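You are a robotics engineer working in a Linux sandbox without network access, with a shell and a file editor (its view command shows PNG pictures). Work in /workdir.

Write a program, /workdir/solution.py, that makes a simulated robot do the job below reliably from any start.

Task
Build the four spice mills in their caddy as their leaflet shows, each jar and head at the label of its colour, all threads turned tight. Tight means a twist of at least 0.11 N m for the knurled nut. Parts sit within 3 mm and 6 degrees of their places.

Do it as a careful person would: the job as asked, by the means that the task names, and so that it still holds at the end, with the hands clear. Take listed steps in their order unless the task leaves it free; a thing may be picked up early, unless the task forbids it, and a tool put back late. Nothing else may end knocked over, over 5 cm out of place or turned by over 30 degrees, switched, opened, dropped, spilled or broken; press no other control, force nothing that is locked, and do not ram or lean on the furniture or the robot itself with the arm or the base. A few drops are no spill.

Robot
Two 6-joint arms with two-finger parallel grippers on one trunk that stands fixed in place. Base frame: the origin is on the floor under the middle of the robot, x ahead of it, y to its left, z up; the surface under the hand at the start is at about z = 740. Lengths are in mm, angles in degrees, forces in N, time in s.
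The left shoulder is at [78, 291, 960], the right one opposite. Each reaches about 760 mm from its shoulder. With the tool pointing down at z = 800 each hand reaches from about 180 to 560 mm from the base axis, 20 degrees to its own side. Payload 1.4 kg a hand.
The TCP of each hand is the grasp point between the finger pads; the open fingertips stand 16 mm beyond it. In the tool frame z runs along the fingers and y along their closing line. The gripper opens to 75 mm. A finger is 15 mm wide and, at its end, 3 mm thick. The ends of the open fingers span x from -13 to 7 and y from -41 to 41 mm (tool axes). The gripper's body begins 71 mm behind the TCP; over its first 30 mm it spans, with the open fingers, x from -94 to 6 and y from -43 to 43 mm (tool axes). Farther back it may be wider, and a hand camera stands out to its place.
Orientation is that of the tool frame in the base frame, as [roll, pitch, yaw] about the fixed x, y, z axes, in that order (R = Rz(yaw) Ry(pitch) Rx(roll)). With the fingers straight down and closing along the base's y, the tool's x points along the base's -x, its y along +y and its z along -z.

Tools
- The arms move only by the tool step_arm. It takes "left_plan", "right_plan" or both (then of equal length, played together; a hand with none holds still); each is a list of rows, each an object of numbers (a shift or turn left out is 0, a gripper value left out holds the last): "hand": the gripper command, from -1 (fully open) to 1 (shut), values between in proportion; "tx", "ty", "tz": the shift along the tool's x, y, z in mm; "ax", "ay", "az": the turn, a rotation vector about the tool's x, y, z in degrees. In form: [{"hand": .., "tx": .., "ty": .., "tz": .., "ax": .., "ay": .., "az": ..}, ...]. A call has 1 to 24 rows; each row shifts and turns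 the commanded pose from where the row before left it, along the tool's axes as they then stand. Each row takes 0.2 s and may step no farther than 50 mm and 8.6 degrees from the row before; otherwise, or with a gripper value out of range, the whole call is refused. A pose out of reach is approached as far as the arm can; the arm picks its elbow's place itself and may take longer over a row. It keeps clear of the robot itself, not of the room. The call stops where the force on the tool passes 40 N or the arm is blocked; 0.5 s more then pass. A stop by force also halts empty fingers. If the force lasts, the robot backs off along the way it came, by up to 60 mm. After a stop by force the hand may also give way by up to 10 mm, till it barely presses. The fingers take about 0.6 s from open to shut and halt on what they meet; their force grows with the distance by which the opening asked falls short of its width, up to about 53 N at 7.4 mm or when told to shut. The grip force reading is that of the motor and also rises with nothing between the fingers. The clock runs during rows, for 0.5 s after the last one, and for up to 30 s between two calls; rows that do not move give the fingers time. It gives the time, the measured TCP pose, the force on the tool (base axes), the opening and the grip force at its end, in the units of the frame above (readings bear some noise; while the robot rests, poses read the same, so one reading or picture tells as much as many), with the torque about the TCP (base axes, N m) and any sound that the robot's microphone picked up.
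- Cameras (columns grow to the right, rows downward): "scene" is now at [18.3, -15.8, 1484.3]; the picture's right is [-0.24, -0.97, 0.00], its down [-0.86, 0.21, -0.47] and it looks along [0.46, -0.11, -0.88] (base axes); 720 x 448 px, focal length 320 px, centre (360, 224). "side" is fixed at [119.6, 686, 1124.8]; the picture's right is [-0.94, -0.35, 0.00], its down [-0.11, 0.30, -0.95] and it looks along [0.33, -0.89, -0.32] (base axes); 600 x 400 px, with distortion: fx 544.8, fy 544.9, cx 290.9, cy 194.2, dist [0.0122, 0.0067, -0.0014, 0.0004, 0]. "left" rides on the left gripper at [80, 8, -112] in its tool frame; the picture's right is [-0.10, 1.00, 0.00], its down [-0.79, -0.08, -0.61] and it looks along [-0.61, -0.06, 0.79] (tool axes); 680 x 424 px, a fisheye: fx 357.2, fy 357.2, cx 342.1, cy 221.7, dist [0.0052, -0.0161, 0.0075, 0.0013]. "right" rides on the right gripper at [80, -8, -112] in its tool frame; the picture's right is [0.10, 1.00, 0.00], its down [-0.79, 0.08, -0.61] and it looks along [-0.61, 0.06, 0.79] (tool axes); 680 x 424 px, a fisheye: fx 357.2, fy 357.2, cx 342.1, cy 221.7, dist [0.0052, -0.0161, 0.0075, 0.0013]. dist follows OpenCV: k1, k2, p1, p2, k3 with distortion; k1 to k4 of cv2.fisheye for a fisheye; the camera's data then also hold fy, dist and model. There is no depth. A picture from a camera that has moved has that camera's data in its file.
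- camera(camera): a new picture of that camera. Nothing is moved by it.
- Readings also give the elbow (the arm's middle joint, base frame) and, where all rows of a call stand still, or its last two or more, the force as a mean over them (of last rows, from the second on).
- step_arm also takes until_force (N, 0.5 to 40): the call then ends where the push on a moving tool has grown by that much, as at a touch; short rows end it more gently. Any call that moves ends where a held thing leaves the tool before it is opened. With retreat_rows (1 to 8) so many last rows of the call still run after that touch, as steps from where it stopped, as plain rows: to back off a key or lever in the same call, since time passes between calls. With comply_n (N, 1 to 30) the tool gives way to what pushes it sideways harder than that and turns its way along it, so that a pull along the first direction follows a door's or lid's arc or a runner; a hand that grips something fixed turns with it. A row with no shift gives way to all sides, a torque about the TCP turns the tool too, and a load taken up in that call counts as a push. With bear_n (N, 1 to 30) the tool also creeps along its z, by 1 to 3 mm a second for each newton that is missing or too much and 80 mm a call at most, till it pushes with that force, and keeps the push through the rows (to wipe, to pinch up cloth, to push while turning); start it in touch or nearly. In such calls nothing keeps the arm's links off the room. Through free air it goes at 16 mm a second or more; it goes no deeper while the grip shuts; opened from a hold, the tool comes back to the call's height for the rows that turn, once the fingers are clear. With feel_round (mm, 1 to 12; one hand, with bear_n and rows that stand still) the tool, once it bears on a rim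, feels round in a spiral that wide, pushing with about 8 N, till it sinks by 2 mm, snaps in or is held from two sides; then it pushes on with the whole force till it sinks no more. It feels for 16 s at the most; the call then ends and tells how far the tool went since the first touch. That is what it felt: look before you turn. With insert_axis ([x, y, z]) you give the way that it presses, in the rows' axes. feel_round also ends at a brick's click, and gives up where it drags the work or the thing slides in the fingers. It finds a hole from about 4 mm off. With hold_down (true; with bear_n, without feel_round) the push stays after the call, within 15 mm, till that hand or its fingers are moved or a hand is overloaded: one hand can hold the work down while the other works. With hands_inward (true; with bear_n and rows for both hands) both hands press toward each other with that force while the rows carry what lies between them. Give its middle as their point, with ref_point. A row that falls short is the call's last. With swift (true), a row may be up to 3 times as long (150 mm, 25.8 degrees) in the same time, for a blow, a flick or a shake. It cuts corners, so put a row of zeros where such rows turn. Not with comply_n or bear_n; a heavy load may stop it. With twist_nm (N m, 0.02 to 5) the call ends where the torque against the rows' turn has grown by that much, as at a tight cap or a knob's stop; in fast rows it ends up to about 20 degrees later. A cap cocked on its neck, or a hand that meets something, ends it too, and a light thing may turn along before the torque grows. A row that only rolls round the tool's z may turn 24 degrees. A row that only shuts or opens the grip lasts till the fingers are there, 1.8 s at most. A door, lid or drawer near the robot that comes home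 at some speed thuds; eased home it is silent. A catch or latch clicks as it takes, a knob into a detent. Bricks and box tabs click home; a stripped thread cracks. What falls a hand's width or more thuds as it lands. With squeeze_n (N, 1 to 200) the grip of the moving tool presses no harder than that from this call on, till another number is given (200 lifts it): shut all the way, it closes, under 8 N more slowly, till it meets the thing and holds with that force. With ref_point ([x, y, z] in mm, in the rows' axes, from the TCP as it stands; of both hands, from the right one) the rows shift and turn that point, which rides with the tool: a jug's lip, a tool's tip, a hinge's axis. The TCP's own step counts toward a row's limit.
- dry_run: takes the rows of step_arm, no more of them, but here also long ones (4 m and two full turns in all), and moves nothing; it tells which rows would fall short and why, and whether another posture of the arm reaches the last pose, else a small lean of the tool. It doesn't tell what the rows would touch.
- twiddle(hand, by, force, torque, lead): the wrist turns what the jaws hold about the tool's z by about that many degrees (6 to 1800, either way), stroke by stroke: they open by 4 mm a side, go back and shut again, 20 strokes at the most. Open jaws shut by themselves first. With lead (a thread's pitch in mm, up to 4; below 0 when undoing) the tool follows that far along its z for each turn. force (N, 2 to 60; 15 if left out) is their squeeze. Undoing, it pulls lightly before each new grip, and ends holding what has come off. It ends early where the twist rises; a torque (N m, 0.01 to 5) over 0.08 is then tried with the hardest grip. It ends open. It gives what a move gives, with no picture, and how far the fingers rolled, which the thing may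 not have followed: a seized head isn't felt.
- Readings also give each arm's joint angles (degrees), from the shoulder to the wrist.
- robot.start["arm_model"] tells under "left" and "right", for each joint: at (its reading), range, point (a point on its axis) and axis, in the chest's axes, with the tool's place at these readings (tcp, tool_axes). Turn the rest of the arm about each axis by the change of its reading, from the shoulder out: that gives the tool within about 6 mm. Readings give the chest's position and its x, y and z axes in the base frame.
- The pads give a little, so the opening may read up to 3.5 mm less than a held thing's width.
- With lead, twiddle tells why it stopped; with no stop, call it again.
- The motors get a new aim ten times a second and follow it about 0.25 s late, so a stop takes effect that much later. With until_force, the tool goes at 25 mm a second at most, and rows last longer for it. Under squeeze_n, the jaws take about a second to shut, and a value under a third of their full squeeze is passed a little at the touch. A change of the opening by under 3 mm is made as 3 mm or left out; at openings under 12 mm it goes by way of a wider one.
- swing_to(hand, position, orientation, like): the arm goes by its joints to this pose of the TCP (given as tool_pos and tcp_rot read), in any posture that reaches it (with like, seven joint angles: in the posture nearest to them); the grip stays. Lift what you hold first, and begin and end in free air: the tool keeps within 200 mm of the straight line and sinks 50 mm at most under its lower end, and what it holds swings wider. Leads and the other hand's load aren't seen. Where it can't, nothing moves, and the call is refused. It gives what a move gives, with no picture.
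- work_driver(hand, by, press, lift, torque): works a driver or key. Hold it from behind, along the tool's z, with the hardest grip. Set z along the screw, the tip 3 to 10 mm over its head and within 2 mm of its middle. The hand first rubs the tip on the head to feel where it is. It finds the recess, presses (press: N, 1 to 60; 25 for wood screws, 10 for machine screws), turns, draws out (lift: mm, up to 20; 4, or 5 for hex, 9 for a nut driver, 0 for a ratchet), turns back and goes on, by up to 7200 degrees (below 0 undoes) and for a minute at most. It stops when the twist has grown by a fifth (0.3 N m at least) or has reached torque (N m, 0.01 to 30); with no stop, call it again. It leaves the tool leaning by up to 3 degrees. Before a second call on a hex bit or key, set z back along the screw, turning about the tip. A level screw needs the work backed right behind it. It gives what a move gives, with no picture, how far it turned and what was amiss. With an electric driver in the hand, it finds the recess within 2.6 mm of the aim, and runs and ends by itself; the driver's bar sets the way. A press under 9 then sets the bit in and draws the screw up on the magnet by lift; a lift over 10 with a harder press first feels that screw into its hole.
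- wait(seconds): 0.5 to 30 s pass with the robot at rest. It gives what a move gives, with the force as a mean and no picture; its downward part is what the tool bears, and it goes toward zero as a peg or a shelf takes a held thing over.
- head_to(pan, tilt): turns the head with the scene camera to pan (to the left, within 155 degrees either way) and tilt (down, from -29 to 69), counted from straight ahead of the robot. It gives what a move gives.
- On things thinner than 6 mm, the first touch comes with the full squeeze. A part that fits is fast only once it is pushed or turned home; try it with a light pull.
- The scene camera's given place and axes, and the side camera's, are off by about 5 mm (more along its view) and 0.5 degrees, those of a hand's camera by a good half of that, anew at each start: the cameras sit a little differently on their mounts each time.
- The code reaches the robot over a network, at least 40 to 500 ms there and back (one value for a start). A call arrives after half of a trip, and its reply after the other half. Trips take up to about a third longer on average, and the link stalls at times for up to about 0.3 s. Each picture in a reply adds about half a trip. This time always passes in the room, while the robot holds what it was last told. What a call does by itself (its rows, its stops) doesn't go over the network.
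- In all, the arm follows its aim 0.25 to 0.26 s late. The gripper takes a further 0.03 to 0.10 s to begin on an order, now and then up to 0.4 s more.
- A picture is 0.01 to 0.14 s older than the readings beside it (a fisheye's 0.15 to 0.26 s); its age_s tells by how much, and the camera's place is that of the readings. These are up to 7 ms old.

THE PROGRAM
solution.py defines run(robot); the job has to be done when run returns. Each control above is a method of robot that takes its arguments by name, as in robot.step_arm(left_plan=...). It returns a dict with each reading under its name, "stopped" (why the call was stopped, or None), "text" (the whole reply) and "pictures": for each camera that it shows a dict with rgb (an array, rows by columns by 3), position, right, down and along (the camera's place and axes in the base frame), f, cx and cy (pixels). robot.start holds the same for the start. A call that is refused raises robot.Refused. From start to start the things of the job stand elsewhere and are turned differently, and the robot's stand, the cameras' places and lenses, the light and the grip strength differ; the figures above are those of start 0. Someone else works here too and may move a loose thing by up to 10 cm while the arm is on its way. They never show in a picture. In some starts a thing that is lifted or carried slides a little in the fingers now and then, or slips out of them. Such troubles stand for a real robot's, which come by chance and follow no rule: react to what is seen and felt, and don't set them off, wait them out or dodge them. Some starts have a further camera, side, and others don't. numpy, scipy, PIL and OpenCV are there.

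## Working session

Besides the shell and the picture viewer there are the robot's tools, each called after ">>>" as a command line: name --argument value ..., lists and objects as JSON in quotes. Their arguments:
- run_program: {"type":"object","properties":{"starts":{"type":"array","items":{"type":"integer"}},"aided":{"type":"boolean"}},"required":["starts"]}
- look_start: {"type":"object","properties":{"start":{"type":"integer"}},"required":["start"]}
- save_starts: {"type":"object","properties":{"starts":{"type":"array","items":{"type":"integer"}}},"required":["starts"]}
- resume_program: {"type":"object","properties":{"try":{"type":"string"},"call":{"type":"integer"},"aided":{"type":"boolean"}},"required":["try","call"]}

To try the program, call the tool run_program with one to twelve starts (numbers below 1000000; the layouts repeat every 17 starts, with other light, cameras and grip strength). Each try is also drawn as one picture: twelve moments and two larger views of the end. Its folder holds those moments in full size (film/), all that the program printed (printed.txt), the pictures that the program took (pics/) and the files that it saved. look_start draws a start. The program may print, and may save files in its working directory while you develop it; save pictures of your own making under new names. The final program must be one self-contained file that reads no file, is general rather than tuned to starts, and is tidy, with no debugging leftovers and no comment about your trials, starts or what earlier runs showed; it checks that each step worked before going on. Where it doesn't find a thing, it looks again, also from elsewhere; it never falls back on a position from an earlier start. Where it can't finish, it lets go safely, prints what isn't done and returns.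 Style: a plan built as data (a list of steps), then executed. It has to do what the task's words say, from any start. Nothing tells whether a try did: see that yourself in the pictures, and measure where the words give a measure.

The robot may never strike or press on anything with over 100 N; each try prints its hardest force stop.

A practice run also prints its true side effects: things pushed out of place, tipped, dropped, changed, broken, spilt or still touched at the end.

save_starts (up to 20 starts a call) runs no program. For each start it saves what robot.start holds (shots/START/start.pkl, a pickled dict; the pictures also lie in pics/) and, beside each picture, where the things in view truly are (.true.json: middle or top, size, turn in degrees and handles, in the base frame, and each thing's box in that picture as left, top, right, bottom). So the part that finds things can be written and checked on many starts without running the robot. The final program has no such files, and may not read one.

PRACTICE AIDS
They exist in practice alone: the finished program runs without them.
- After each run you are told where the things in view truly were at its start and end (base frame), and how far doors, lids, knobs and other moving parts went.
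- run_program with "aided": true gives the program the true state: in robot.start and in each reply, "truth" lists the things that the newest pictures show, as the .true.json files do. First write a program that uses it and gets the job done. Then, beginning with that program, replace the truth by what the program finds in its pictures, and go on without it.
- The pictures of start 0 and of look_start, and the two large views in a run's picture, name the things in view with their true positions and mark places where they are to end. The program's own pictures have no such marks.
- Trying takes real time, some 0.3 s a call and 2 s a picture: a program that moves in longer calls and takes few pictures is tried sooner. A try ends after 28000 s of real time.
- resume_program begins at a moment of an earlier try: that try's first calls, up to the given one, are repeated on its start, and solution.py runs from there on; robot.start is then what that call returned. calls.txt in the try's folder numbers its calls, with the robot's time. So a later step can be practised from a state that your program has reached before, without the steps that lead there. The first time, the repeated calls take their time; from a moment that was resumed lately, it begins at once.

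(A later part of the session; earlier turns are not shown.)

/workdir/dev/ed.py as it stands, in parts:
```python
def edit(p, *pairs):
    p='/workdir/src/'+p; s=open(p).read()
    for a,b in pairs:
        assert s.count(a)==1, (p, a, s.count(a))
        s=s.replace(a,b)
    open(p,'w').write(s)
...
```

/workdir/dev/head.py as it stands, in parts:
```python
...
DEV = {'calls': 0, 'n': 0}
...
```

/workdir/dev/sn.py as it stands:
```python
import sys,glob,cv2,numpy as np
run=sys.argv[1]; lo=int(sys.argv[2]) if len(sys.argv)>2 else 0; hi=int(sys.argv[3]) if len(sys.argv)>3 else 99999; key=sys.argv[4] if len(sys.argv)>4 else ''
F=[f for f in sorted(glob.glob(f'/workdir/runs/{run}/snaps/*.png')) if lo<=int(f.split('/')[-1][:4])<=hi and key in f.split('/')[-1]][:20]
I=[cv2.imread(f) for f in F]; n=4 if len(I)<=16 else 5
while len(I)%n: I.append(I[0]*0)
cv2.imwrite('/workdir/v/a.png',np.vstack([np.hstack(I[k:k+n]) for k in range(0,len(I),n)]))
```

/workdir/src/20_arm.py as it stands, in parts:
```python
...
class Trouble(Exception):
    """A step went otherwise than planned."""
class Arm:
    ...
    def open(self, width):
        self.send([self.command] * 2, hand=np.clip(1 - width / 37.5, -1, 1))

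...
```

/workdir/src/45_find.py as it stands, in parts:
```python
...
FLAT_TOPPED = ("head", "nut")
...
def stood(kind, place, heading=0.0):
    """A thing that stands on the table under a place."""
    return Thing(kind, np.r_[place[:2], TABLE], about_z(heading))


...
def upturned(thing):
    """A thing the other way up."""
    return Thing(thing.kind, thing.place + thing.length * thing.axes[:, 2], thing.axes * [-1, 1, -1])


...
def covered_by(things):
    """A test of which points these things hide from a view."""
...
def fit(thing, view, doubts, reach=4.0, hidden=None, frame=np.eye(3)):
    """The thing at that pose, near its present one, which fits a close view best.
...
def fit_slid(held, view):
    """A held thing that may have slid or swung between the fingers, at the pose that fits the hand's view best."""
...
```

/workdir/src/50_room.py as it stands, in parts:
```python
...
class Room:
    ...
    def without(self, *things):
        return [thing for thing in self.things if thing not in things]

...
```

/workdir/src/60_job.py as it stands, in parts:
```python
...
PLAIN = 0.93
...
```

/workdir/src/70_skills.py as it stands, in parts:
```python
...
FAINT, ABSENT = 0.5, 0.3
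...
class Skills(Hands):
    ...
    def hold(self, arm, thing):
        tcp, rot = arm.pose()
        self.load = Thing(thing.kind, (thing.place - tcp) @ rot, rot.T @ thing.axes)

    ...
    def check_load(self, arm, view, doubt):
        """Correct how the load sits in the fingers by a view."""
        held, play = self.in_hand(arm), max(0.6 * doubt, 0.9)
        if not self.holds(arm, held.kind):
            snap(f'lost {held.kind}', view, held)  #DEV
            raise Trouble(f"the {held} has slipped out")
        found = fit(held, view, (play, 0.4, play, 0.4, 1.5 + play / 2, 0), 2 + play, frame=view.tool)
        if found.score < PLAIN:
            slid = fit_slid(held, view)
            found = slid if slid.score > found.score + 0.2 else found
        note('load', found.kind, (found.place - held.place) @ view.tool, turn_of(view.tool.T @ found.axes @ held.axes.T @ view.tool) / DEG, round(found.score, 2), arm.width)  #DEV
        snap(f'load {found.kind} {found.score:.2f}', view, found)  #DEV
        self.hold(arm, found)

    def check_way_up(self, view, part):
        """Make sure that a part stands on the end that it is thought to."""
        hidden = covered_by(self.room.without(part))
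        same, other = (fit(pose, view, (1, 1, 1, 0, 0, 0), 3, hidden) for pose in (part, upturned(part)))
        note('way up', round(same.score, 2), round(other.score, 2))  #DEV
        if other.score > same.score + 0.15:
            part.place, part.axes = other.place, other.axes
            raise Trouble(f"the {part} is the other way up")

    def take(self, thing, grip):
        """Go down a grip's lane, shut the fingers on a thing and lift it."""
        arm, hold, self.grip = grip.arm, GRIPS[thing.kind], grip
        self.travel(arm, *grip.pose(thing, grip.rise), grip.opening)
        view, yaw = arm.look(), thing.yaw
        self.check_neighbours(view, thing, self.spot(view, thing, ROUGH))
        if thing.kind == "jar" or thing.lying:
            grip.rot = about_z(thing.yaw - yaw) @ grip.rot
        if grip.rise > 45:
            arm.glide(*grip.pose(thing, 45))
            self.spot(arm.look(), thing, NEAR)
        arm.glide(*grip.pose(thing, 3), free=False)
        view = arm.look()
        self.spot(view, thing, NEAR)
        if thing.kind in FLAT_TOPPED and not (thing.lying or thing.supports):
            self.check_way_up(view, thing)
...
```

```bash
cd /workdir; cat src/80_*.py src/90_run.py
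```

```text
# ---------------------------------------------------------------- the steps of the job

ORDER = list(WAYS_IN)


class Job(Skills):
    """The steps of the plan, and what to do when one goes wrong."""

    def __init__(self, robot):
        super().__init__(robot)
        self.caddy, self.tight, self.lost = None, [], []

    def loose(self, kind):
        return [part for part in self.room.parts(kind) if part not in self.mounted(kind)]

    def seat(self, colour, kind, below):
        """The place of a part in the mill of a colour, on the parts below it."""
        goal = Thing(kind, np.zeros(3))
        goal.supports, goal.colour = [self.caddy, *below], colour
        base = base_of(goal)
        goal.place = base.place + base.axes @ [0, self.pockets[colour] * (kind == "jar"), WAYS_IN[kind].seat]
        goal.axes = base.axes
        return goal

    def grips_on(self, thing, beside=None):
        return grips_on(self.room, self.arms, thing, self.room.without(thing) if beside is None else beside)

    def clear_way(self):
        """Move to the front those loose parts that the built mills would put out of reach."""
        built = []
        for colour in COLOURS:
            jar = self.seat(colour, "jar", [])
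            built += [jar, self.seat(colour, "head", [jar])]
        for part in [part for kind in ORDER[1:] for part in self.loose(kind) if not part.fallen]:
            later = least_cost(self.grips_on(part, self.room.without(part, *self.room.parts("jar")) + built))
            takes = self.grips_on(part) if later > 5.5 else {}
            if least_cost(takes) < later - 2.5:
                stops = stops_for(self.room, self.arms, part, self.room.without(part) + built)
                _, take, put, stop = cheapest((*best_pair(takes, there), stop) for stop, there in stops)
                note('CLEAR', part, part.place, round(later, 1), round(least_cost(takes), 1), stop and stop.place)  #DEV
                if take:
                    self.take(part, take)
                    self.set_down(put, stop)

    def next_pair(self, kind):
        """The loose part and the seat for it that are the easiest now."""
        parts = self.loose(kind)
        goals = [self.seat(colour, kind, mill) for colour, mill in self.mills.items() if len(mill) == ORDER.index(kind)]
        if not parts:
            raise Trouble(f"no loose {kind} is known")
        takes, gives = [self.grips_on(part) for part in parts], [self.grips_on(goal) for goal in goals]
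        costs = np.array([[min(best_pair(take, give)[0], least_cost(take) + least_cost(give) + 8)
                           + 12 * part.fallen + 10 * HOPELESS * (part.colour not in (None, goal.colour))
                           for goal, give in zip(goals, gives)] for part, take in zip(parts, takes)])
        row, column = min(zip(*linear_sum_assignment(costs)), key=lambda pair: costs[pair])
        return parts[row], goals[column]

    def fetch(self, part, goal):
        """Take a part in a grip that serves its goal, by way of the table if need be; gives the grip for the goal."""
        self.stand_up(part)
        for _ in range(3):
            take, give, end = plan_carry(self.room, self.arms, part, goal)
            note('CARRY', part, part.place, 'to', goal.colour, take.arm.side, 'lean', round(take.lean), [(round(np.arctan2(-g.rot[0, 1], g.rot[1, 1]) / DEG), g.rise, round(g.cost, 1)) for g in (take, give)], round(give.arc / DEG), '' if end is goal else end.place)  #DEV
            self.take(part, take)
            if end is goal:
                return give
            self.set_down(give, end)
        raise Trouble(f"no grip brings the {part} to its place")

    def best_grip(self, thing):
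        grips = self.grips_on(thing).values()
        if not grips:
            raise Trouble(f"no arm gets at the {thing}")
        return min(grips, key=lambda grip: grip.cost)

    def mounted(self, kind):
        return [part for mill in self.mills.values() for part in mill if part.kind == kind]

    def mount(self, kind, count):
        """See to it that so many parts of a kind are in their places."""
        while len(self.mounted(kind)) < count:
            part, goal = self.next_pair(kind)
            give = self.fetch(part, goal)
            if kind == "nut":
                self.start_thread(give, goal)
            else:
                self.insert(give, goal)
                self.let_go(give.arm, goal)
            give.arm.glide(*give.pose(goal, 30))
            if not self.sits_right(give.arm.look(), part, NEAR):
                raise Trouble(f"the {part} does not sit right")
            self.unchecked = None
            self.leave(goal, give)

    def tighten(self, count):
        """See to it that so many nuts are on their spindles and tight."""
        self.mount("nut", count)
        for nut in [nut for nut in self.mounted("nut") if nut not in self.tight]:
            grip = self.grip = self.best_grip(nut)
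            note('TIGHTEN', grip.arm.side, 'lean', round(grip.lean), round(np.arctan2(-grip.rot[0, 1], grip.rot[1, 1]) / DEG), 'arc', round(grip.arc / DEG), round(grip.cost, 1))  #DEV
            self.travel(grip.arm, *grip.pose(nut, grip.rise), grip.opening)
            self.seating(grip.arm.look(), nut, ROUGH)
            for rise in (45, 4):
                grip.arm.glide(*grip.pose(nut, rise))
            twist = self.turn_tight(nut, grip)
            print(f"The {nut.supports[1].colour} mill's nut is tight at {twist:.2f} N m.")
            self.tight.append(nut)
            self.leave(nut, grip)

    def put_aside(self, arm):
        """Put what the hand carries on a bare spot."""
        x, _, z = self.load.axes[:, 2]
        lean = wrap(10 * round(np.arctan2(-x, -z) / DEG / 10), 360)
        _, put, stop = plan_landing(self.room, {arm.side: arm}, self.carried, {(arm.side, lean): self.grip})
        note('ASIDE', self.carried, lean, put.lean, round(put.cost, 1), stop.place, stop.axes[:, 2])  #DEV
        self.set_down(put, stop)

    def stand_up(self, part):
        """Stand a part on the table again if it has fallen over."""
        for _ in range(4):
            if part.fallen:
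                take, put, stop = plan_landing(self.room, self.arms, part, self.grips_on(part))
                note('RIGHT', part, part.place, round(part.yaw / DEG), take.arm.side, 'lean', take.lean, put.lean, round(take.cost, 1), round(put.cost, 1), stop.place, stop.axes[:, 2], round(stop.yaw / DEG))  #DEV
                self.take(part, take)
                self.set_down(put, stop)
        if part.fallen:
            raise Trouble(f"the {part} could not be stood up")

    def free_hand(self):
        """Let the working hand draw up, empty."""
        arm = self.busy
        if arm is None:
            return
        part = self.carried
        if part is None:
            arm.open(arm.width + 14)
        elif self.threaded or not self.holds(arm, part.kind):
            seated = self.over is not None and self.over.supports
            self.let_go(arm, self.over if seated else stood(part.kind, self.in_hand(arm).place))
            self.lost += [] if seated else [part]
        self.over = None
        self.withdraw(arm)
        if self.carried:
            self.put_aside(arm)

    def examine(self, part):
        """Judge a part in its seat from other sides: leave it, take it off again or give it up as lost."""
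        views, verdicts = [], []
        for _ in range(3):
            for view in self.look_at(part.place + 10 * UP, views, 200):
                views.append(view)
                try:
                    verdicts.append(self.sits_right(view, part, ROUGH))
                except Missing:
                    pass
            if sum(verdicts) == 2:
                break
        note('examined', part, verdicts)  #DEV
        if 2 * sum(verdicts) <= len(verdicts):
            if verdicts:
                self.take(part, self.best_grip(part))
            else:
                part.place[2], part.supports = TABLE, ()
                self.lost.append(part)
            for mill in self.mills.values():
                mill[:] = [other for other in mill if other is not part]
        self.unchecked = None

    def find_caddy_again(self):
        """Find where the caddy stands now, and move with it what it holds."""
        def moved(thing, caddy):
            rot = caddy.axes @ self.caddy.axes.T
            return Thing(thing.kind, caddy.place + rot @ (thing.place - self.caddy.place), rot @ thing.axes)

        views, held = [], [part for mill in self.mills.values() for part in mill]
        for y in (-180, -60, 60, 180) * 2:
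            place = self.caddy.place + self.caddy.axes @ [0, y, FLOOR]
            views += self.look_at(place, nearby(views, place, 350), 280)
        found = find_caddy(views, 0)
        trials = [Thing("caddy", found.place + found.axes[:, 1] * y, found.axes) for y in POCKETS[:3] - POCKETS[1]]
        trials = [refine(trial, views, 4, hidden=covered_by([moved(part, trial) for part in held])) for trial in trials]
        found = max(trials, key=score_of)
        note('caddy again', found.place - self.caddy.place, [t.score for t in trials])  #DEV
        if found.score < SURE["caddy"]:
            raise Trouble("the caddy was not found")
        for thing in [*held, self.caddy]:
            now = moved(thing, found)
            thing.place, thing.axes = now.place, now.axes

    def recover(self, trouble):
        """Free the hand, and find what has gone astray."""
        if self.grip:
            self.room.failed.append(self.grip)
        missing = trouble.thing if isinstance(trouble, Missing) else None
        if missing in self.room.things and missing.kind in ORDER and missing in self.loose(missing.kind):
            self.lost.append(missing)
        self.free_hand()
        if missing in self.mounted("nut") and missing not in self.tight:
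            self.unchecked = missing
        if missing not in (None, self.unchecked) and (missing.supports or missing is self.caddy):
            self.find_caddy_again()
        if self.unchecked:
            self.examine(self.unchecked)
            self.free_hand()
        while self.lost:
            self.search(self.lost[0])
            self.lost.pop(0)
        for part in [part for kind in ORDER for part in self.loose(kind) if part.fallen]:
            if least_cost(self.grips_on(part)) < 5:
                self.stand_up(part)

    def perform(self, action, *details):
        """Do one step, and try again from a safe state when it goes wrong."""
        trouble, self.room.failed = None, []
        for _ in range(7):
            try:
                if trouble:
                    self.recover(trouble)
                getattr(self, action)(*details)
                return
            except Trouble as new:
                trouble = new
                print(f"{action}: {trouble}")
                note('TROUBLE', trouble)  #DEV
                checkpoint(self); DEV.get('halt') and 1 / 0  #DEV
        raise trouble

    def give_up(self):
        """Put down what is in hand and draw back, as far as that can be done."""
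        for _ in range(3):
            try:
                self.free_hand()
                self.park()
                return
            except Trouble as trouble:
                print(trouble)

    def undone(self):
        missing = [f"the {colour} mill's {kind}" for colour, mill in self.mills.items() for kind in ORDER[len(mill):]]
        slack = [nut for nut in self.mounted("nut") if nut not in self.tight]
        return missing + [f"tightening the {nut.supports[1].colour} mill's nut" for nut in slack]


MILLS = (1, 2, 3, 4)
PLAN = ([("survey",)]
        + [step for count in MILLS for step in (("clear_way",), ("mount", "jar", count))]
        + [("mount", kind, count) for kind in ("ring", "cone", "head") for count in MILLS]
        + [step for count in MILLS for step in (("mount", "nut", count), ("tighten", count))]
        + [("park",)])


def run(robot):
    job = Job(robot)
    try:
        for step in PLAN:
            job.perform(*step)
    except Exception as trouble:
        print(f"Giving up: {trouble}")
        job.give_up()
        print("Not done:", ", ".join(job.undone()) or "drawing the hands back")
    else:
        print("All four mills are built and their nuts are tight.")
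```

```bash
cd /workdir/dev; cat u11.py; cat u6.py; cat u10.py; cat head.py; nproc; free -g
```

```text
# refit poorly scored loads from their poses before the fit
from pv import *
import re
I=[]
for run in sorted(glob.glob('/workdir/runs/03[2358]_start*')+glob.glob('/workdir/runs/025_start*')):
    for l in open(run+'/log.txt'):
        m=re.match(r'\[(\d+)\] load (\w+) \[(.*?)\] \[(.*?)\] ([\d.]+)',l)
        if not m: continue
        d=np.array(m[3].split(),float); r=np.array(m[4].split(),float)*DEG
        if float(m[5])>=PLAIN and np.linalg.norm(d)<4.5: continue
        if run.endswith('038_start8') and int(m[1])>161: continue
        fs=glob.glob(f'{run}/snaps/{int(m[1]):04d}*load*.pkl'); dd,(t,)=thaw(open(fs[0],'rb').read()); v=mkview(dd)
        held=Thing(t.kind,t.place-v.tool@d,v.tool@turn(r).T@v.tool.T@t.axes); play=2.4
        a=fit(held,v,(play,.4,play,.4,1.5+play/2,0),2+play,frame=v.tool); b=fit_slid(held,v) if a.score<PLAIN else a
        ok=b.score>a.score+.2; f=b if ok else a
        show=lambda x:(((x.place-held.place)@v.tool)[::2].round(1).tolist(),round(turn_of(v.tool.T@x.axes@held.axes.T@v.tool)[1]/DEG),round(x.score,2))
        print(run[14:],m[1],t.kind,'was',d[::2].tolist(),m[5],'near',*show(a),*(('slid',*show(b)) if b is not a else ()),'<<' if ok else '',flush=True)
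        if np.linalg.norm(f.place-held.place)>4: im=draw(v,f,None); cv2.putText(im,f'{run[14:]} {m[1]}',(60,14),0,.5,(0,255,0)); I.append(im)
mont(I[:25],'/workdir/v/b.png',5)
from pv import *
I=[]
for n in (196,199):
    v=picview('037_start65',n,45.); lean=23*DEG
    ax=v.tool@attitude(0,lean).T
    t=Thing('jar',np.zeros(3),ax); t.place=v.tcp-ax@grip_pose(Thing('jar',np.zeros(3)),attitude(0,lean))-.5*v.tool[:,1]
    t0=time.time(); f=fit_slid(t,v); print(n,round(f.score,2),(f.place-t.place)@t.axes,round(time.time()-t0,1)); I.append(draw(v,f,None))
for run,key in (('035_start2','0250*load'),('034_start0','0248*load'),('032_start47','0555*load'),('034_start0','0177*load'),('034_start2','0270*load')):
    _,v,(t,)=snaps(run,key)[0]; t0=time.time(); f=fit_slid(t,v); print(run,key,round(t.score,2),round(f.score,2),(f.place-t.place)@v.tool,turn_of(v.tool.T@f.axes@t.axes.T@v.tool)/DEG,round(time.time()-t0,1)); I.append(draw(v,f,None))
mont(I,'/workdir/v/a.png',4)
from pv import *
I=[]
for run,a,b,P in (('038_start0',150,170,((330.25,-252.5),(358.75,-37.75),(313,271.25))),('038_start2',233,250,((326.75,-209),(531.75,-358.25),(398.75,-214.75))),('038_start4',222,241,((204.5,-362.25),(290.75,-231.25),(516.25,-411))),('038_start7',341,359,((310.5,-102.75),(461,64.75),(388.25,69)))):
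    j=state_at(run,a); V=[calview(run,n,j) for n in pics_between(run,a,b)]; known=j.room.without(j.lost[0])
    for p in P:
        p=np.r_[p,740.]; t0=time.time(); f=find_lying('nut',nearby(V,p),p,known); print(run,p,f.place,f.axes[:,2],round(f.score,2),f.seen,round(time.time()-t0,1))
        if f.score>.6: I+=[draw(v,f,35) for v in V[:4]]
mont(I,'/workdir/v/a.png',4)
import pickle, os, copy, time as _time
import numpy as np
np.set_printoptions(precision=2, suppress=True, linewidth=220, legacy='1.25')
DEV = {'calls': 0, 'n': 0}
def note(*a):
    if DEV.get('quiet'): return
    if DEV.get('stdout'): print(*a); return
    with open('log.txt', 'a') as f: print(f"[{DEV['calls']}]", *a, file=f)
class Counted:
    def __init__(s, r): s.r = r; s.start = r.start; s.Refused = r.Refused
    def __getattr__(s, k):
        f = getattr(s.r, k)
        def g(**kw):
            out = f(**kw); DEV['calls'] += 1; return out
        return g
def slim(v):
    return {k: x for k, x in vars(v).items() if k not in ('field', 'mask')}
def freeze(o):
    "object graph -> plain data, so that it can be read under another module name"
    import io
    class P(pickle.Pickler):
        def persistent_id(s, x):
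            if isinstance(x, type) and x.__name__ in ('Thing', 'Arm', 'Chain', 'Room', 'Hands', 'Job', 'View', 'Grip', 'Mill'): return x.__name__
            if type(x).__name__ in ('Counted', 'FakeRobot', 'SimRobot'): return 'robot'
    b = io.BytesIO(); P(b).dump(o); return b.getvalue()
def thaw(data, robot=None):
    import io
    class U(pickle.Unpickler):
        def persistent_load(s, k): return robot if k == 'robot' else (globals().get('Job', globals()['Hands']) if k == 'Hands' else globals()[k])
    return U(io.BytesIO(data)).load()
def checkpoint(job):
    open(f"state_{DEV['calls']:04d}.pkl", 'wb').write(freeze(job))
    pickle.dump(DEV.get('trace', []), open('trace.pkl', 'wb'))
def snap(tag, view, *things):
    "picture with outlines"
    import cv2
    os.makedirs('snaps', exist_ok=True); DEV['n'] += 1
    U = []
    for t in things:
        pts, _ = outline(OUTLINES[t.kind], (view.place - t.place) @ t.axes); U.append(view.project(t.place + pts @ t.axes.T))
    c = (U[0].min(0) + U[0].max(0)) / 2; r = max(60, (U[0].max(0) - U[0].min(0)).max() * .75)
    s = 330 / (2 * r); M = np.array([[-s, 0, 165 + s * c[0]], [0, -s, 165 + s * c[1]]])
    im = cv2.warpAffine((255 * (view.rgb / 255.) ** .7).astype(np.uint8), M, (330, 330), flags=cv2.INTER_CUBIC)[..., ::-1].copy()
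    for u, col in zip(U, ((0, 255, 255), (255, 0, 255), (0, 255, 0), (255, 255, 0))):
        for p in u @ M[:, :2].T + M[:, 2]:
            if np.abs(p).max() < 1000: cv2.circle(im, (int(p[0] * 16), int(p[1] * 16)), 10, col, -1, cv2.LINE_AA, 4)
    cv2.putText(im, f"{DEV['calls']} {tag}", (3, 12), 0, .42, (0, 255, 0))
    name = f"snaps/{DEV['calls']:04d}_{DEV['n']:03d}_{tag.replace(' ', '_')}"
    cv2.imwrite(name + '.png', im)
    open(name + '.pkl', 'wb').write(freeze((slim(view), things)))
def resume(robot, run, call):
    DEV['calls'] = call
    job = thaw(open(f'/workdir/runs/{run}/state_{call:04d}.pkl', 'rb').read(), Counted(robot))
    if run.startswith('022'):
        for a in job.arms.values(): a.friction, a.mass = np.ones(6), 0.0
        job.room.area = AREA
    for a in job.arms.values():
        o = 1 if a.side == 'left' else -1; a.mate = Thing("arm", (60, -300 * o, 860), about_z(-40 * DEG * o))
    return job
def felt(arm):
    r = arm.reply; s = arm.side
    extra = [k + str(v) for k, v in r.items() if not (k.startswith(('left', 'right', 'chest', 'head')) or k in ('time', 'text', 'pictures', 'stopped'))]
    return f"F{np.array(r[s + '_ft_force'])} Mz{r[s + '_moment'][2]} w{arm.width} g{r[s + '_grasp_force']} {extra or ''}"
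2
               total        used        free      shared  buff/cache   available
Mem:               3           0           3           0           0           3
Swap:              0           0           0
```

```bash
cd /workdir/dev; cat m_flip.py; cat main.py; cat ../build.sh; cat pv.py; ls ../runs | tail -50; ls ../runs/038_start8 | head -20
```

```text
def reorient(job, part, stops, slack, need=None):
    beside = job.room.without(part); legs = []
    takes = grips_on(job.room, job.arms, part, beside, np.arange(-40, 51, 10))
    for stop in stops:
        there = grips_on(job.room, job.arms, stop, beside)
        later = least_cost({k: g for k, g in there.items() if need(g.lean)}) if need else 0
        for put, slant in itertools.product(there.values(), span(slack, 10)):
            take = takes.get((put.arm.side, put.lean + slant))
            if take: legs.append((take.cost + put.cost + later + abs(slant) / 30, take, put, aslant(stop, turn(slant * DEG * put.rot[:, 1]))))
    cost, take, put, stop = cheapest(legs)
    if take is None: raise Trouble('no way to tip')
    note('TIP', part, part.place, round(cost, 1), stop.place, stop.axes[:, 2], take.arm.side, take.lean, put.lean)
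    job.take(part, take); job.set_down(put, stop)


def upset(job, part, over):
    rng = np.random.default_rng(int(abs(part.place[0]) * 4))
    spots = lambda: free_spots(job.room, job.room.without(part), 40)
    headings = rng.uniform(0, 2 * np.pi, 9)
    reorient(job, part, [laid(part.kind, s, h) for s in spots() for h in headings], 10, (lambda l: abs(l) >= 110) if over else None)
    if over: reorient(job, part, [upturned(stood(part.kind, s)) for s in spots()], 20)


def run(robot):
    job = resume(robot, *RESUME) if RESUME else Job(Counted(robot))
    if not RESUME: job.step = 0; job.perform('survey')
    for job.step, (kind, k, over) in list(enumerate([('nut', 0, 1), ('head', 0, 1), ('nut', 1, 0), ('ring', 0, 0), ('head', 1, 0)]))[job.step:]:
        checkpoint(job)
        part = sorted(job.loose(kind), key=lambda t: np.hypot(t.place[0] - 350, t.place[1]))[k]
        try:
            upset(job, part, over)
        except Trouble as e:
            note('TIP FAILED', e); print('tip failed', kind, e); job.free_hand()
        if part in job.room.things: part.place, part.axes = np.r_[part.place[:2], TABLE], np.eye(3)
        if part not in job.lost: job.lost.append(part)
        checkpoint(job)
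        first = [Trouble('test')]
        def once(self):
            if first: raise first.pop()
            job.stand_up(part)
        Job.once = once
        try:
            job.perform('once'); note('STOOD', part, part.place, part.axes[:, 2]); print('stood', kind)
        except Trouble as e:
            print('FAILED', kind, e); note('FAILED', e); job.lost = []; job.give_up(); return
    part = job.loose('jar')[0]; grip = job.best_grip(part); keep = GRIPS['jar']
    check = Job.check_load
    def off(self, arm, view, doubt):
        Job.check_load = check; check(self, arm, view, doubt); self.load.place += 13 * self.load.axes[:, 2]
    Job.check_load = off
    try: job.take(part, grip)
    except Trouble as e: print(e)
    job.free_hand(); job.park()


def run(robot):
    job = resume(robot, *RESUME) if RESUME else Job(Counted(robot)); first = job.step if RESUME else 0
    t0 = _time.time()
    try:
        for job.step in range(first, len(PLAN)):
            checkpoint(job)
            note('STEP', job.step, PLAN[job.step], 'robot time', job.arms['right'].reply['time'], 'real', round(_time.time() - t0))
            job.perform(*PLAN[job.step])
    except Trouble as trouble:
        note('GAVE UP', trouble)
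        job.give_up()
        print("Not done:", len(job.undone()))
    else:
        checkpoint(job); note('DONE', 'robot time', job.arms['right'].reply['time'], 'real', round(_time.time() - t0)); print('done')
#!/bin/bash
# build.sh [RUN CALL] : dev helpers + library + dev/main.py (resumes from runs/RUN/state_CALL.pkl if given)
cd /workdir; cat dev/head.py src/[1-8]*.py ${MAIN:-dev/main.py} > solution.py
if [ -n "$1" ]; then echo "RESUME = ('$1', $2)" >> solution.py; else echo "RESUME = None" >> solution.py; fi
python -m py_compile solution.py
# views from a clean run's own pictures (uncalibrated)
from s1 import *
def picview(run,n,width=38.):
    f=glob.glob(f'/workdir/runs/{run}/pics/{n:03d}_*.png')[0]; d=json.load(open(f[:-3]+'json')); d['rgb']=cv2.imread(f)[...,::-1].copy()
    side=f.split('_')[-1][:-4]; v=View(d); a=Arm(FakeRobot(0),side)
    v.tool=v.axes@a.mount[1].T; v.tcp=v.place-v.tool@a.mount[0]; v.side=side; v.width=width
    return v
def draw(v,t,r=60):
    im=overlay(v,OUTLINES[t.kind],t.place,t.axes,r,300); cv2.putText(im,f'{t.score:.2f}',(3,14),0,.5,(0,255,0)); return im
def calview(run,n,job,width=75.):
    "a run's own picture, with the camera's place by the job's calibration"
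    v=picview(run,n,width); a=job.arms[v.side]
    q=a.motors.solve(v.tcp,v.tool); v.tcp,v.tool=a.chain.pose(q+a.offsets+a.yielding(q,0*q))
    v.place,v.axes=v.tcp+v.tool@a.mount[0],v.tool@a.mount[1]; return v
def picnums(run): return sorted(int(os.path.basename(f).split('_')[0]) for f in glob.glob(f'/workdir/runs/{run}/pics/*.png'))
def pics_between(run,a,b):
    "picture numbers of the camera calls a..b (as counted in log.txt)"
    calls=[l.split() for l in open(f'/workdir/runs/{run}/calls.txt')]
    cams=[int(c[0]) for c in calls if c[-1]=='camera']; P=[p for p in picnums(run) if p>0]
    assert len(cams)==len(P),(len(cams),len(P))
    return [p for c,p in zip(cams,P) if a<=c<=b]
def state_at(run,call): return thaw(open(f'/workdir/runs/{run}/state_{call:04d}.pkl','rb').read())
030_start41
031_start41
032_start34
032_start35
032_start37
032_start42
032_start47
032_start48
032_start53
032_start55
032_start56
032_start57
032_start58
032_start60
033_start0
033_start13
033_start2
033_start4
033_start7
033_start8
034_start0
034_start13
034_start2
034_start7
034_start8
035_start0
035_start13
035_start14
035_start2
035_start7
035_start8
036_start0
037_start61
037_start62
037_start63
037_start64
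037_start65
037_start66
037_start67
037_start68
037_start69
037_start70
037_start71
037_start72
038_start0
038_start13
038_start2
038_start4
038_start7
038_start8
calls.txt
film
film.png
log.txt
pics
printed.txt
snaps
solution.py
state_0086.pkl
state_0115.pkl
state_0141.pkl
state_0169.pkl
state_0179.pkl
state_0188.pkl
state_0196.pkl
state_0204.pkl
trace.pkl
```

```bash
cd /workdir/dev; cat > e_.py <<'EOF'
import glob,re,numpy as np,collections
S=collections.defaultdict(list)
for run in sorted(glob.glob('/workdir/runs/032_start*')+glob.glob('/workdir/runs/025_start*')):
    for l in open(run+'/log.txt'):
        m=re.match(r'\[(\d+)\] load (\w+) \[(.*?)\] \[(.*?)\] ([\d.]+)',l)
        if not m: continue
        S[m[2]].append(float(m[5]))
        if float(m[5])<0.97: print(run[14:],l.strip())
for k,v in S.items(): print(k,len(v),np.percentile(v,[0,1,5,25,50,100]).round(2))
EOF
python e_.py; timeout 560 python u11.py
```

```text
025_start27 [192] load jar [-0.33  0.1  -0.21] [0.05 0.63 0.  ] 0.85 45.0
025_start27 [194] load jar [ 0.01  0.03 -0.06] [ 0.02 -0.01 -0.  ] 0.94 45.0
025_start27 [758] load nut [0.02 0.   0.08] [-0.01  0.06 -0.  ] 0.96 21.0
025_start32 [607] load head [0.03 0.07 0.12] [-1.05 -0.14 -1.07] 0.94 44.8
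025_start39 [157] load jar [ 0.4   0.11 -0.07] [-0.03  0.3   0.  ] 0.88 44.4
025_start39 [159] load jar [ 0.39  0.06 -0.03] [-0.05  0.31 -0.  ] 0.92 44.4
025_start41 [269] load jar [-0.67 -0.08  0.25] [-0.05 -1.48 -0.  ] 0.87 44.5
032_start37 [896] load nut [-0.51  0.2   0.37] [0.  0.4 0. ] 0.86 20.9
032_start37 [899] load nut [0.08 0.01 0.01] [-0.01  0.29 -0.  ] 0.96 20.9
032_start47 [238] load jar [-0.04 -0.03  0.12] [0.04 0.08 0.  ] 0.95 44.6
032_start47 [265] load jar [ 0.05  0.06 -0.22] [ 0.04 -0.05  0.  ] 0.9 44.6
032_start47 [267] load jar [0.01 0.02 0.13] [0.02 0.03 0.  ] 0.95 44.6
032_start48 [253] load jar [-0.19  0.01  0.04] [ 0.03 -0.2   0.  ] 0.87 44.8
032_start48 [255] load jar [-0.31 -0.03  0.34] [-0.01 -0.65  0.  ] 0.94 44.8
032_start56 [264] load jar [0.25 0.02 2.46] [ 0.29 -2.22  0.  ] 0.94 44.6
032_start57 [985] load nut [-0.06  0.04  0.11] [-0.01 -0.08  0.  ] 0.86 20.7
032_start58 [117] load jar [ 0.08  0.07 -0.13] [-0.01  0.05  0.  ] 0.96 44.7
jar 384 [0.85 0.9  0.99 1.12 1.27 1.89]
ring 269 [1.11 1.19 1.27 1.47 1.57 2.02]
cone 287 [0.97 1.03 1.17 1.32 1.44 1.88]
head 285 [0.94 1.15 1.32 1.5  1.61 2.13]
nut 383 [0.86 0.97 1.08 1.32 1.51 2.01]
025_start27 192 jar was [-0.33, -0.21] 0.85 near [0.1, -0.4] 1 1.41 
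025_start32 153 jar was [1.37, 5.19] 1.38 near [1.4, 5.2] -1 1.38 
025_start39 154 jar was [-0.87, 7.21] 0.99 near [1.3, 0.3] -1 0.39 slid [2.9, 9.2] 0 0.95 <<
025_start39 157 jar was [0.4, -0.07] 0.88 near [0.6, -0.2] 0 0.89 slid [0.3, -0.1] 0 0.88 
025_start39 159 jar was [0.39, -0.03] 0.92 near [0.5, -0.2] 0 0.92 slid [0.4, -0.1] 0 0.92 
025_start41 269 jar was [-0.67, 0.25] 0.87 near [0.2, -0.1] 0 1.34 
032_start37 896 nut was [-0.51, 0.37] 0.86 near [-0.5, 0.4] 0 0.85 slid [-0.8, 0.7] 0 0.87 
032_start47 265 jar was [0.05, -0.22] 0.9 near [0.1, -0.3] 0 0.9 slid [0.1, -0.2] 0 0.9 
032_start47 555 head was [1.15, 14.11] 1.38 near [5.3, 0.2] 0 0.39 slid [1.1, 14.2] 2 1.38 <<
032_start48 253 jar was [-0.19, 0.04] 0.87 near [0.1, 0.0] 0 1.3 
032_start56 444 cone was [-1.52, -5.23] 1.16 near [-1.5, -5.2] 1 1.16 
032_start57 985 nut was [-0.06, 0.11] 0.86 near [-0.3, 0.9] 0 0.88 slid [6.7, -6.4] 12 1.23 <<
033_start0 188 cone was [0.13, 0.5] 0.43 near [1.1, 0.8] 0 0.21 slid [-0.8, -0.9] 12 0.52 <<
033_start0 190 cone was [8.04, -8.32] 0.72 near [0.0, 0.2] 0 0.36 slid [1.3, 1.1] 4 0.61 <<
033_start0 200 cone was [-3.33, -13.45] 0.65 near [-0.0, -0.6] -1 0.53 slid [-18.2, -9.0] -12 0.92 <<
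033_start0 202 cone was [1.36, -2.56] 0.76 near [-1.2, 0.2] -2 0.68 slid [-2.8, 2.4] -16 0.71 
033_start0 204 cone was [-2.28, -0.11] 0.89 near [-1.8, -0.8] 4 0.93 
033_start0 223 cone was [-9.02, 9.37] 0.66 near [0.6, -0.7] -1 0.57 slid [-14.4, 3.9] 8 0.62 
033_start0 225 cone was [5.0, -5.54] 0.65 near [-0.3, 0.1] -1 0.59 slid [-5.4, 2.5] 16 0.72 
033_start0 227 cone was [-0.05, -0.0] 0.36 near [-0.1, 0.0] 0 0.36 slid [5.5, 13.0] 28 0.35 
033_start0 244 cone was [-11.22, -18.34] 0.66 near [0.4, -0.0] 1 0.56 slid [-9.6, 13.0] 23 0.47 
033_start4 184 cone was [0.02, -0.1] 0.89 near [-1.2, 1.6] -1 1.43 
033_start4 309 jar was [-0.45, -0.09] 0.88 near [-0.5, -0.0] 1 1.57 
033_start8 250 cone was [-0.08, 0.35] 0.56 near [-0.1, 0.6] 1 0.9 slid [-0.8, 1.6] 3 0.91 
033_start8 252 cone was [0.21, 0.0] 0.86 near [0.0, 0.3] 1 1.06 
035_start13 382 jar was [-0.3, 0.36] 0.89 near [-0.3, 0.4] 0 0.88 slid [-0.3, 0.5] 0 0.9 
035_start13 385 jar was [-0.35, 1.52] 0.85 near [0.4, -0.6] 0 0.85 slid [-0.4, 1.5] 1 0.84 
035_start13 387 jar was [0.3, -0.45] 0.85 near [0.4, -0.9] 0 0.88 slid [0.3, -0.5] 0 0.86 
035_start2 250 jar was [21.55, 14.92] 0.71 near [-0.6, -1.7] 0 0.7 slid [21.9, 15.2] 20 0.7 
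035_start2 252 jar was [16.89, 6.17] 0.62 near [0.2, -0.8] 0 0.61 slid [17.0, 6.3] 12 0.62 
035_start2 255 jar was [-26.99, -9.38] 0.72 near [-0.0, 1.4] 0 0.56 slid [-22.5, -5.7] -17 0.68 
035_start7 413 jar was [2.91, 6.12] 1.38 near [-1.1, 1.1] -1 0.54 slid [3.0, 6.1] -1 1.38 <<
038_start13 324 nut was [-1.02, 6.16] 1.99 near [-1.0, 6.2] 7 1.99 
038_start13 327 nut was [-16.63, -9.46] 0.6 near [-2.2, -0.7] 0 0.08 slid [-7.6, -4.7] -28 0.07 
038_start13 337 nut was [14.36, 12.49] 1.93 near [3.6, 1.0] 0 0.55 slid [19.3, 6.0] 14 1.42 <<
038_start13 441 ring was [-14.36, -7.61] 1.87 near [1.2, -1.6] -2 0.81 slid [2.3, -5.2] -8 1.41 <<
038_start13 443 ring was [13.49, 7.57] 1.68 near [0.7, 0.5] -1 0.19 slid [13.9, 5.5] 13 1.53 <<
038_start13 549 jar was [2.04, 12.83] 1.23 near [2.0, -0.8] 2 0.68 slid [2.0, 12.8] 0 1.23 <<
038_start2 176 nut was [-4.39, 5.17] 1.1 near [-0.5, 0.0] 0 0.85 slid [-3.0, 3.2] -3 1.12 <<
038_start2 225 nut was [-0.0, 0.04] 0.78 near [-0.1, 0.2] 0 0.78 slid [-1.4, -0.3] -7 0.76 
038_start2 599 jar was [2.06, 12.85] 1.22 near [2.9, 0.2] 3 0.61 slid [2.1, 12.8] 0 1.22 <<
038_start4 599 jar was [2.29, 12.71] 1.21 near [2.7, 1.4] 3 0.62 slid [2.3, 12.7] 0 1.21 <<
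038_start8 145 nut was [3.51, -5.28] 1.05 near [0.1, 0.8] 3 0.79 slid [0.3, 1.6] 8 1.04 <<
038_start8 147 nut was [-10.55, 15.01] 1.16 near [-0.0, 0.6] 2 0.79 slid [-8.5, 10.8] 4 1.02 <<
038_start8 161 nut was [12.83, -15.82] 0.88 near [2.2, 6.4] -1 0.72 slid [4.4, 5.2] 20 0.78 
```

```bash
cd /workdir/dev; sed -n '/^\[31[0-9]\]/,/^\[345\]/p' ../runs/038_start13/log.txt | cut -c1-200 | head -50; python sn.py 038_start13 318 345
```

```text
[310] lower -3 (0, 0) [-1.27 -1.43 -1.06] F[-1.2  1.2  5.3] Mz-0.01 w44.6 g14.2 
[312] STOOD red head [ 300.25 -263.5   740.  ] [0. 0. 1.]
[312] TIP nut [529.   -47.75 740.  ] 11.9 [ 344.23 -435.17  750.84] [0.95 0.26 0.17] right 50.0 60
[315] spot nut [-2.19 -0.2  -0.56] 0.0 1.17
[315] neighbours []
[317] spot nut [ 0. -0. -0.] 0.0 0.0
[317] way up 0.0 0.0
[321] take miss [-2.2  -1.56 -1.71 -0.67  0.86  0.61] F[ 0.3 -1.2  3.1] Mz0.03 w38.6 g0.1 
[322] shut F[ 1.  -0.7  4. ] Mz0.03 w20.5 g25.7 
[323] lifted [ 8.92  0.   17.29] F[-0.2  1.4 -2.3] Mz-0.03 w20.5 g25.5 
[324] load nut [-1.02  0.16  6.16] [0.   7.04 0.  ] 1.99 20.5
[324] slide 7.6
[325] load nut [-1.06  0.16  1.5 ] [ 0.02 -0.84  0.  ] 2.14 20.5
[327] load nut [-16.63  -0.07  -9.46] [  0.04 -12.39  -0.  ] 0.6 20.5
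[328] lower 4.5 (0, 0) [ 1.68 -2.91 18.05] F[-1.9 -2.9  3.2] Mz0.08 w20.5 g25.4 
[329] lower 3 (0, 0) [ 5.07  0.81 14.11] F[-2.6 -2.5  4.7] Mz-0.04 w20.5 g25.6 
[330] lower 2.5 (0, 0) [ 5.63  1.61 13.54] F[-2.2 -3.6  6.2] Mz0.02 w20.5 g25.6 
[331] lower 2.5 (0, 0) [ 6.58  2.41 13.75] F[-2.1 -3.4  6.8] Mz-0.01 w20.5 g25.8 
[332] lower 2.5 (0, 0) [ 6.52  2.73 13.59] F[-3.1 -4.7  7.2] Mz0.02 w20.5 g26.1 
[333] lower -1 (0, 0) [ 6.8   2.95 13.14] F[-4.5 -4.   9.4] Mz0.0 w20.5 g25.2 
[334] lower -3 (0, 0) [ 7.78  4.04 12.98] F[-3.3 -3.5  9.3] Mz0.04 w20.5 g25.2 
[334] TIP FAILED the nut does not get down to the table
[335] ASIDE nut 40.0 20.0 1.7 [300.25 -53.5  743.76] [0.24 0.24 0.94]
[337] load nut [14.36  0.19 12.49] [0.04 7.24 0.  ] 1.93 20.5
[339] load nut [ 0.06  0.05 -0.12] [ 0.04 -0.32 -0.  ] 1.77 20.5
[340] lower 4.5 (0, 0) [-2.78 -2.67  1.27] F[-0.4  0.2  1.4] Mz-0.01 w20.5 g25.6 
[341] lower 3 (0, 0) [0.71 0.08 2.81] F[-0.7  0.8  1. ] Mz-0.05 w20.5 g25.2 
[342] lower -1 (0, 0) [-0.93 -1.14 -2.9 ] F[-1.8 -0.4  2. ] Mz-0.03 w20.5 g25.5 
[343] lower -3 (0, 0) [-0.45 -0.24 -2.23] F[ 0.  -0.4  0. ] Mz-0.01 w20.5 g25.6 
[345] TROUBLE test
```

View /workdir/v/a.png

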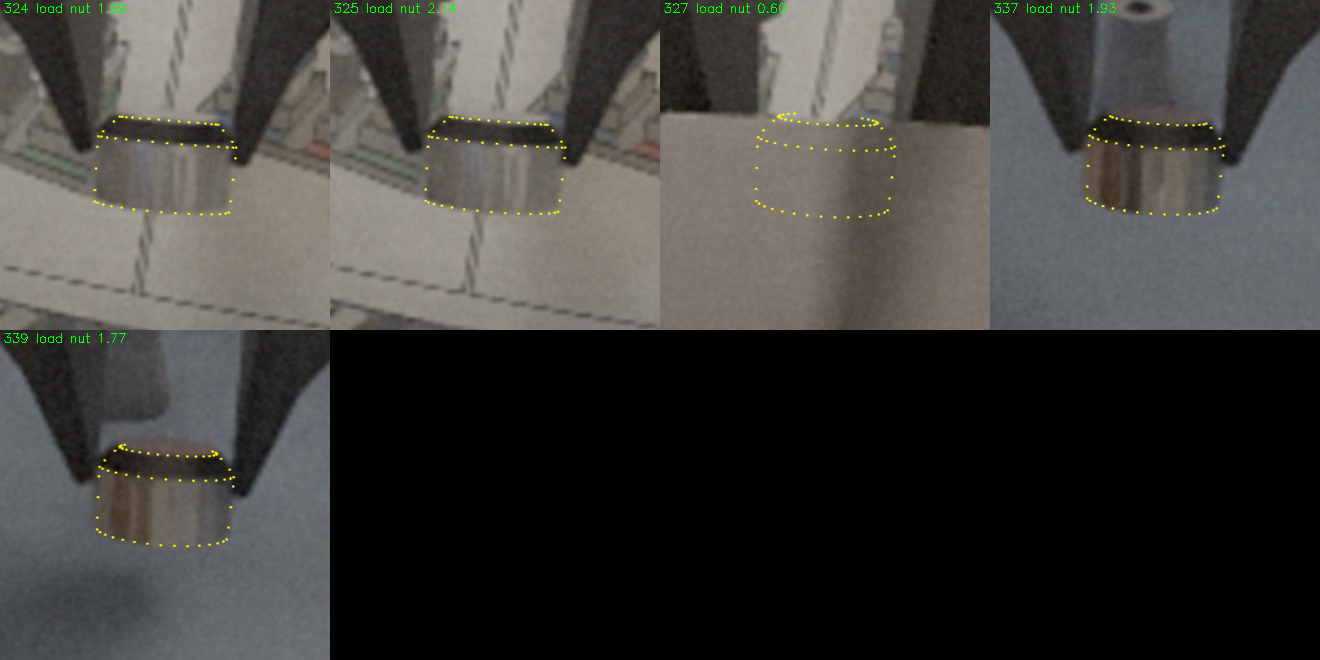

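```bash
cd /workdir/dev; cat > e_.py <<'EOF'
from ed import *
edit('70_skills.py',
('''        if found.score < PLAIN:
            slid = fit_slid(held, view)
            found = slid if slid.score > found.score + 0.2 else found
''','''        if found.score < 0.8:
            slid = fit_slid(held, view)
            found = slid if slid.score > max(found.score, FAINT) + 0.35 else found
'''),
('''view, found)  #DEV
        self.hold(arm, found)
''','''view, found)  #DEV
        if found.score > FAINT:
            self.hold(arm, found)
'''),
('''        """Make sure that a part stands on the end that it is thought to."""
        hidden = covered_by(self.room.without(part))
        same, other = (fit(pose, view, (1, 1, 1, 0, 0, 0), 3, hidden) for pose in (part, upturned(part)))
''','''        """Make sure that a part rests on the side that it is thought to."""
        hidden, doubt = covered_by(self.room.without(part)), 4 if part.lying else 1
        upright = stood(part.kind, part.place + part.length / 2 * part.axes[:, 2])
        poses = [part, upright, upturned(upright)] if part.lying else [part, upturned(part)]
        same, *others = (fit(pose, view, (doubt, doubt, 1, 0, 0, 0), 3 * doubt, hidden) for pose in poses)
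        other = max(others, key=score_of)
'''),
('''            raise Trouble(f"the {part} is the other way up")''','''            raise Trouble(f"the {part} rests on another side")'''),
('''        if thing.kind == "jar" or thing.lying:
            grip.rot''','''        if thing.kind in FLAT_TOPPED and thing.lying:
            self.check_way_up(view, thing)
        if thing.kind == "jar" or thing.lying:
            grip.rot'''))
EOF
cat ed.py; python e_.py; grep -n "spot nut\|spot head\|TIP\|RIGHT\|TROUBLE\|STOOD\|FAILED" ../runs/038_start8/log.txt | cut -c1-170; ls ../runs/038_start8/snaps | head -80 | tr '\n' ' '
```

```text
def edit(p, *pairs):
    p='/workdir/src/'+p; s=open(p).read()
    for a,b in pairs:
        assert s.count(a)==1, (p, a, s.count(a))
        s=s.replace(a,b)
    open(p,'w').write(s)
def between(p, a, b, new):
    p='/workdir/src/'+p; s=open(p).read()
    assert s.count(a)==1, (a, s.count(a)); i=s.index(a); k=s.index(b,i+1) if b else len(s)
    open(p,'w').write(s[:i]+new+s[k:])
16:[86] TIP nut [ 311.25 -112.25  740.  ] 15.9 [294.2  -97.69 750.84] [0.8  0.58 0.17] left 50.0 60
17:[91] spot nut [-1.53  1.55 -0.  ] -0.0 1.72
19:[93] spot nut [ 1.66  0.25 -0.61] 0.0 1.59
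20:[95] spot nut [-0.13 -0.57  0.75] -0.0 0.95
32:[110] TIP nut [294.2  -97.69 751.  ] 10.6 [299.25 -94.   755.96] [-0.17  0.3  -0.94] left -110 -130.0
33:[113] spot nut [ 0.53  4.52 -0.1 ] 1.0 0.49
34:[113] TIP FAILED the nut is not where it was
35:[115] TROUBLE test
37:[128] RIGHT nut [318.25 -72.   754.  ] 180 right lean -130.0 -120 4.8 5.0 [ 354.66 -387.12  752.66] [-0.85  0.49 -0.17] 150
38:[134] spot nut [ 0.57 -0.54 -0.59] 0.0 1.28
40:[136] spot nut [-0.22  0.44  0.91] 0.0 0.82
47:[141] TROUBLE a pose lies out of the right arm's reach
54:[152] RIGHT nut [ 309.25 -400.25  751.  ] 90 right lean -60 -30.0 3.0 4.2 [249.25 -84.   745.45] [-0.5  -0.07  0.87] -1
55:[154] spot nut [-0.93  4.27 -2.7 ] 2.4 0.98
57:[156] spot nut [ 0.5  -0.3   1.66] -0.4 0.45
67:[169] TROUBLE something holds up the hand with the nut
74:[179] TROUBLE something holds up the hand with the nut
79:[188] TROUBLE something holds up the hand with the nut
85:[196] TROUBLE something holds up the hand with the nut
91:[204] TROUBLE something holds up the hand with the nut
92:[204] FAILED something holds up the hand with the nut
0091_001_spot_nut_1.72.pkl 0091_001_spot_nut_1.72.png 0093_002_spot_nut_1.59.pkl 0093_002_spot_nut_1.59.png 0095_003_spot_nut_0.95.pkl 0095_003_spot_nut_0.95.png 0100_004_load_nut_1.49.pkl 0100_004_load_nut_1.49.png 0103_005_load_nut_1.69.pkl 0103_005_load_nut_1.69.png 0105_006_load_nut_1.59.pkl 0105_006_load_nut_1.59.png 0113_007_spot_nut_0.49.pkl 0113_007_spot_nut_0.49.png 0128_008_candidate_nut_1.41.pkl 0128_008_candidate_nut_1.41.png 0134_009_spot_nut_1.28.pkl 0134_009_spot_nut_1.28.png 0136_010_spot_nut_0.82.pkl 0136_010_spot_nut_0.82.png 0141_011_load_nut_1.25.pkl 0141_011_load_nut_1.25.png 0145_012_load_nut_1.05.pkl 0145_012_load_nut_1.05.png 0147_013_load_nut_1.16.pkl 0147_013_load_nut_1.16.png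 0154_014_spot_nut_0.98.pkl 0154_014_spot_nut_0.98.png 0156_015_spot_nut_0.45.pkl 0156_015_spot_nut_0.45.png 0161_016_load_nut_0.88.pkl 0161_016_load_nut_0.88.png 0164_017_load_nut_0.79.pkl 0164_017_load_nut_0.79.png 0166_018_load_nut_0.77.pkl 0166_018_load_nut_0.77.png 0173_019_load_nut_1.06.pkl 0173_019_load_nut_1.06.png 0175_020_load_nut_0.73.pkl 0175_020_load_nut_0.73.png 0177_021_load_nut_0.80.pkl 0177_021_load_nut_0.80.png 0184_022_load_nut_0.72.pkl 0184_022_load_nut_0.72.png 0186_023_load_nut_0.73.pkl 0186_023_load_nut_0.73.png 0191_024_load_nut_1.04.pkl 0191_024_load_nut_1.04.png 0193_025_load_nut_1.04.pkl 0193_025_load_nut_1.04.png 0195_026_load_nut_0.95.pkl 0195_026_load_nut_0.95.png 0199_027_load_nut_1.27.pkl 0199_027_load_nut_1.27.png 0201_028_load_nut_1.27.pkl 0201_028_load_nut_1.27.png 0203_029_load_nut_1.23.pkl 0203_029_load_nut_1.23.png 0208_030_load_nut_0.61.pkl 0208_030_load_nut_0.61.png 0212_031_load_nut_1.31.pkl 0212_031_load_nut_1.31.png 0214_032_load_nut_1.00.pkl 0214_032_load_nut_1.00.png 0216_033_load_nut_1.35.pkl 0216_033_load_nut_1.35.png 0232_034_load_nut_0.96.pkl 0232_034_load_nut_0.96.png 
```

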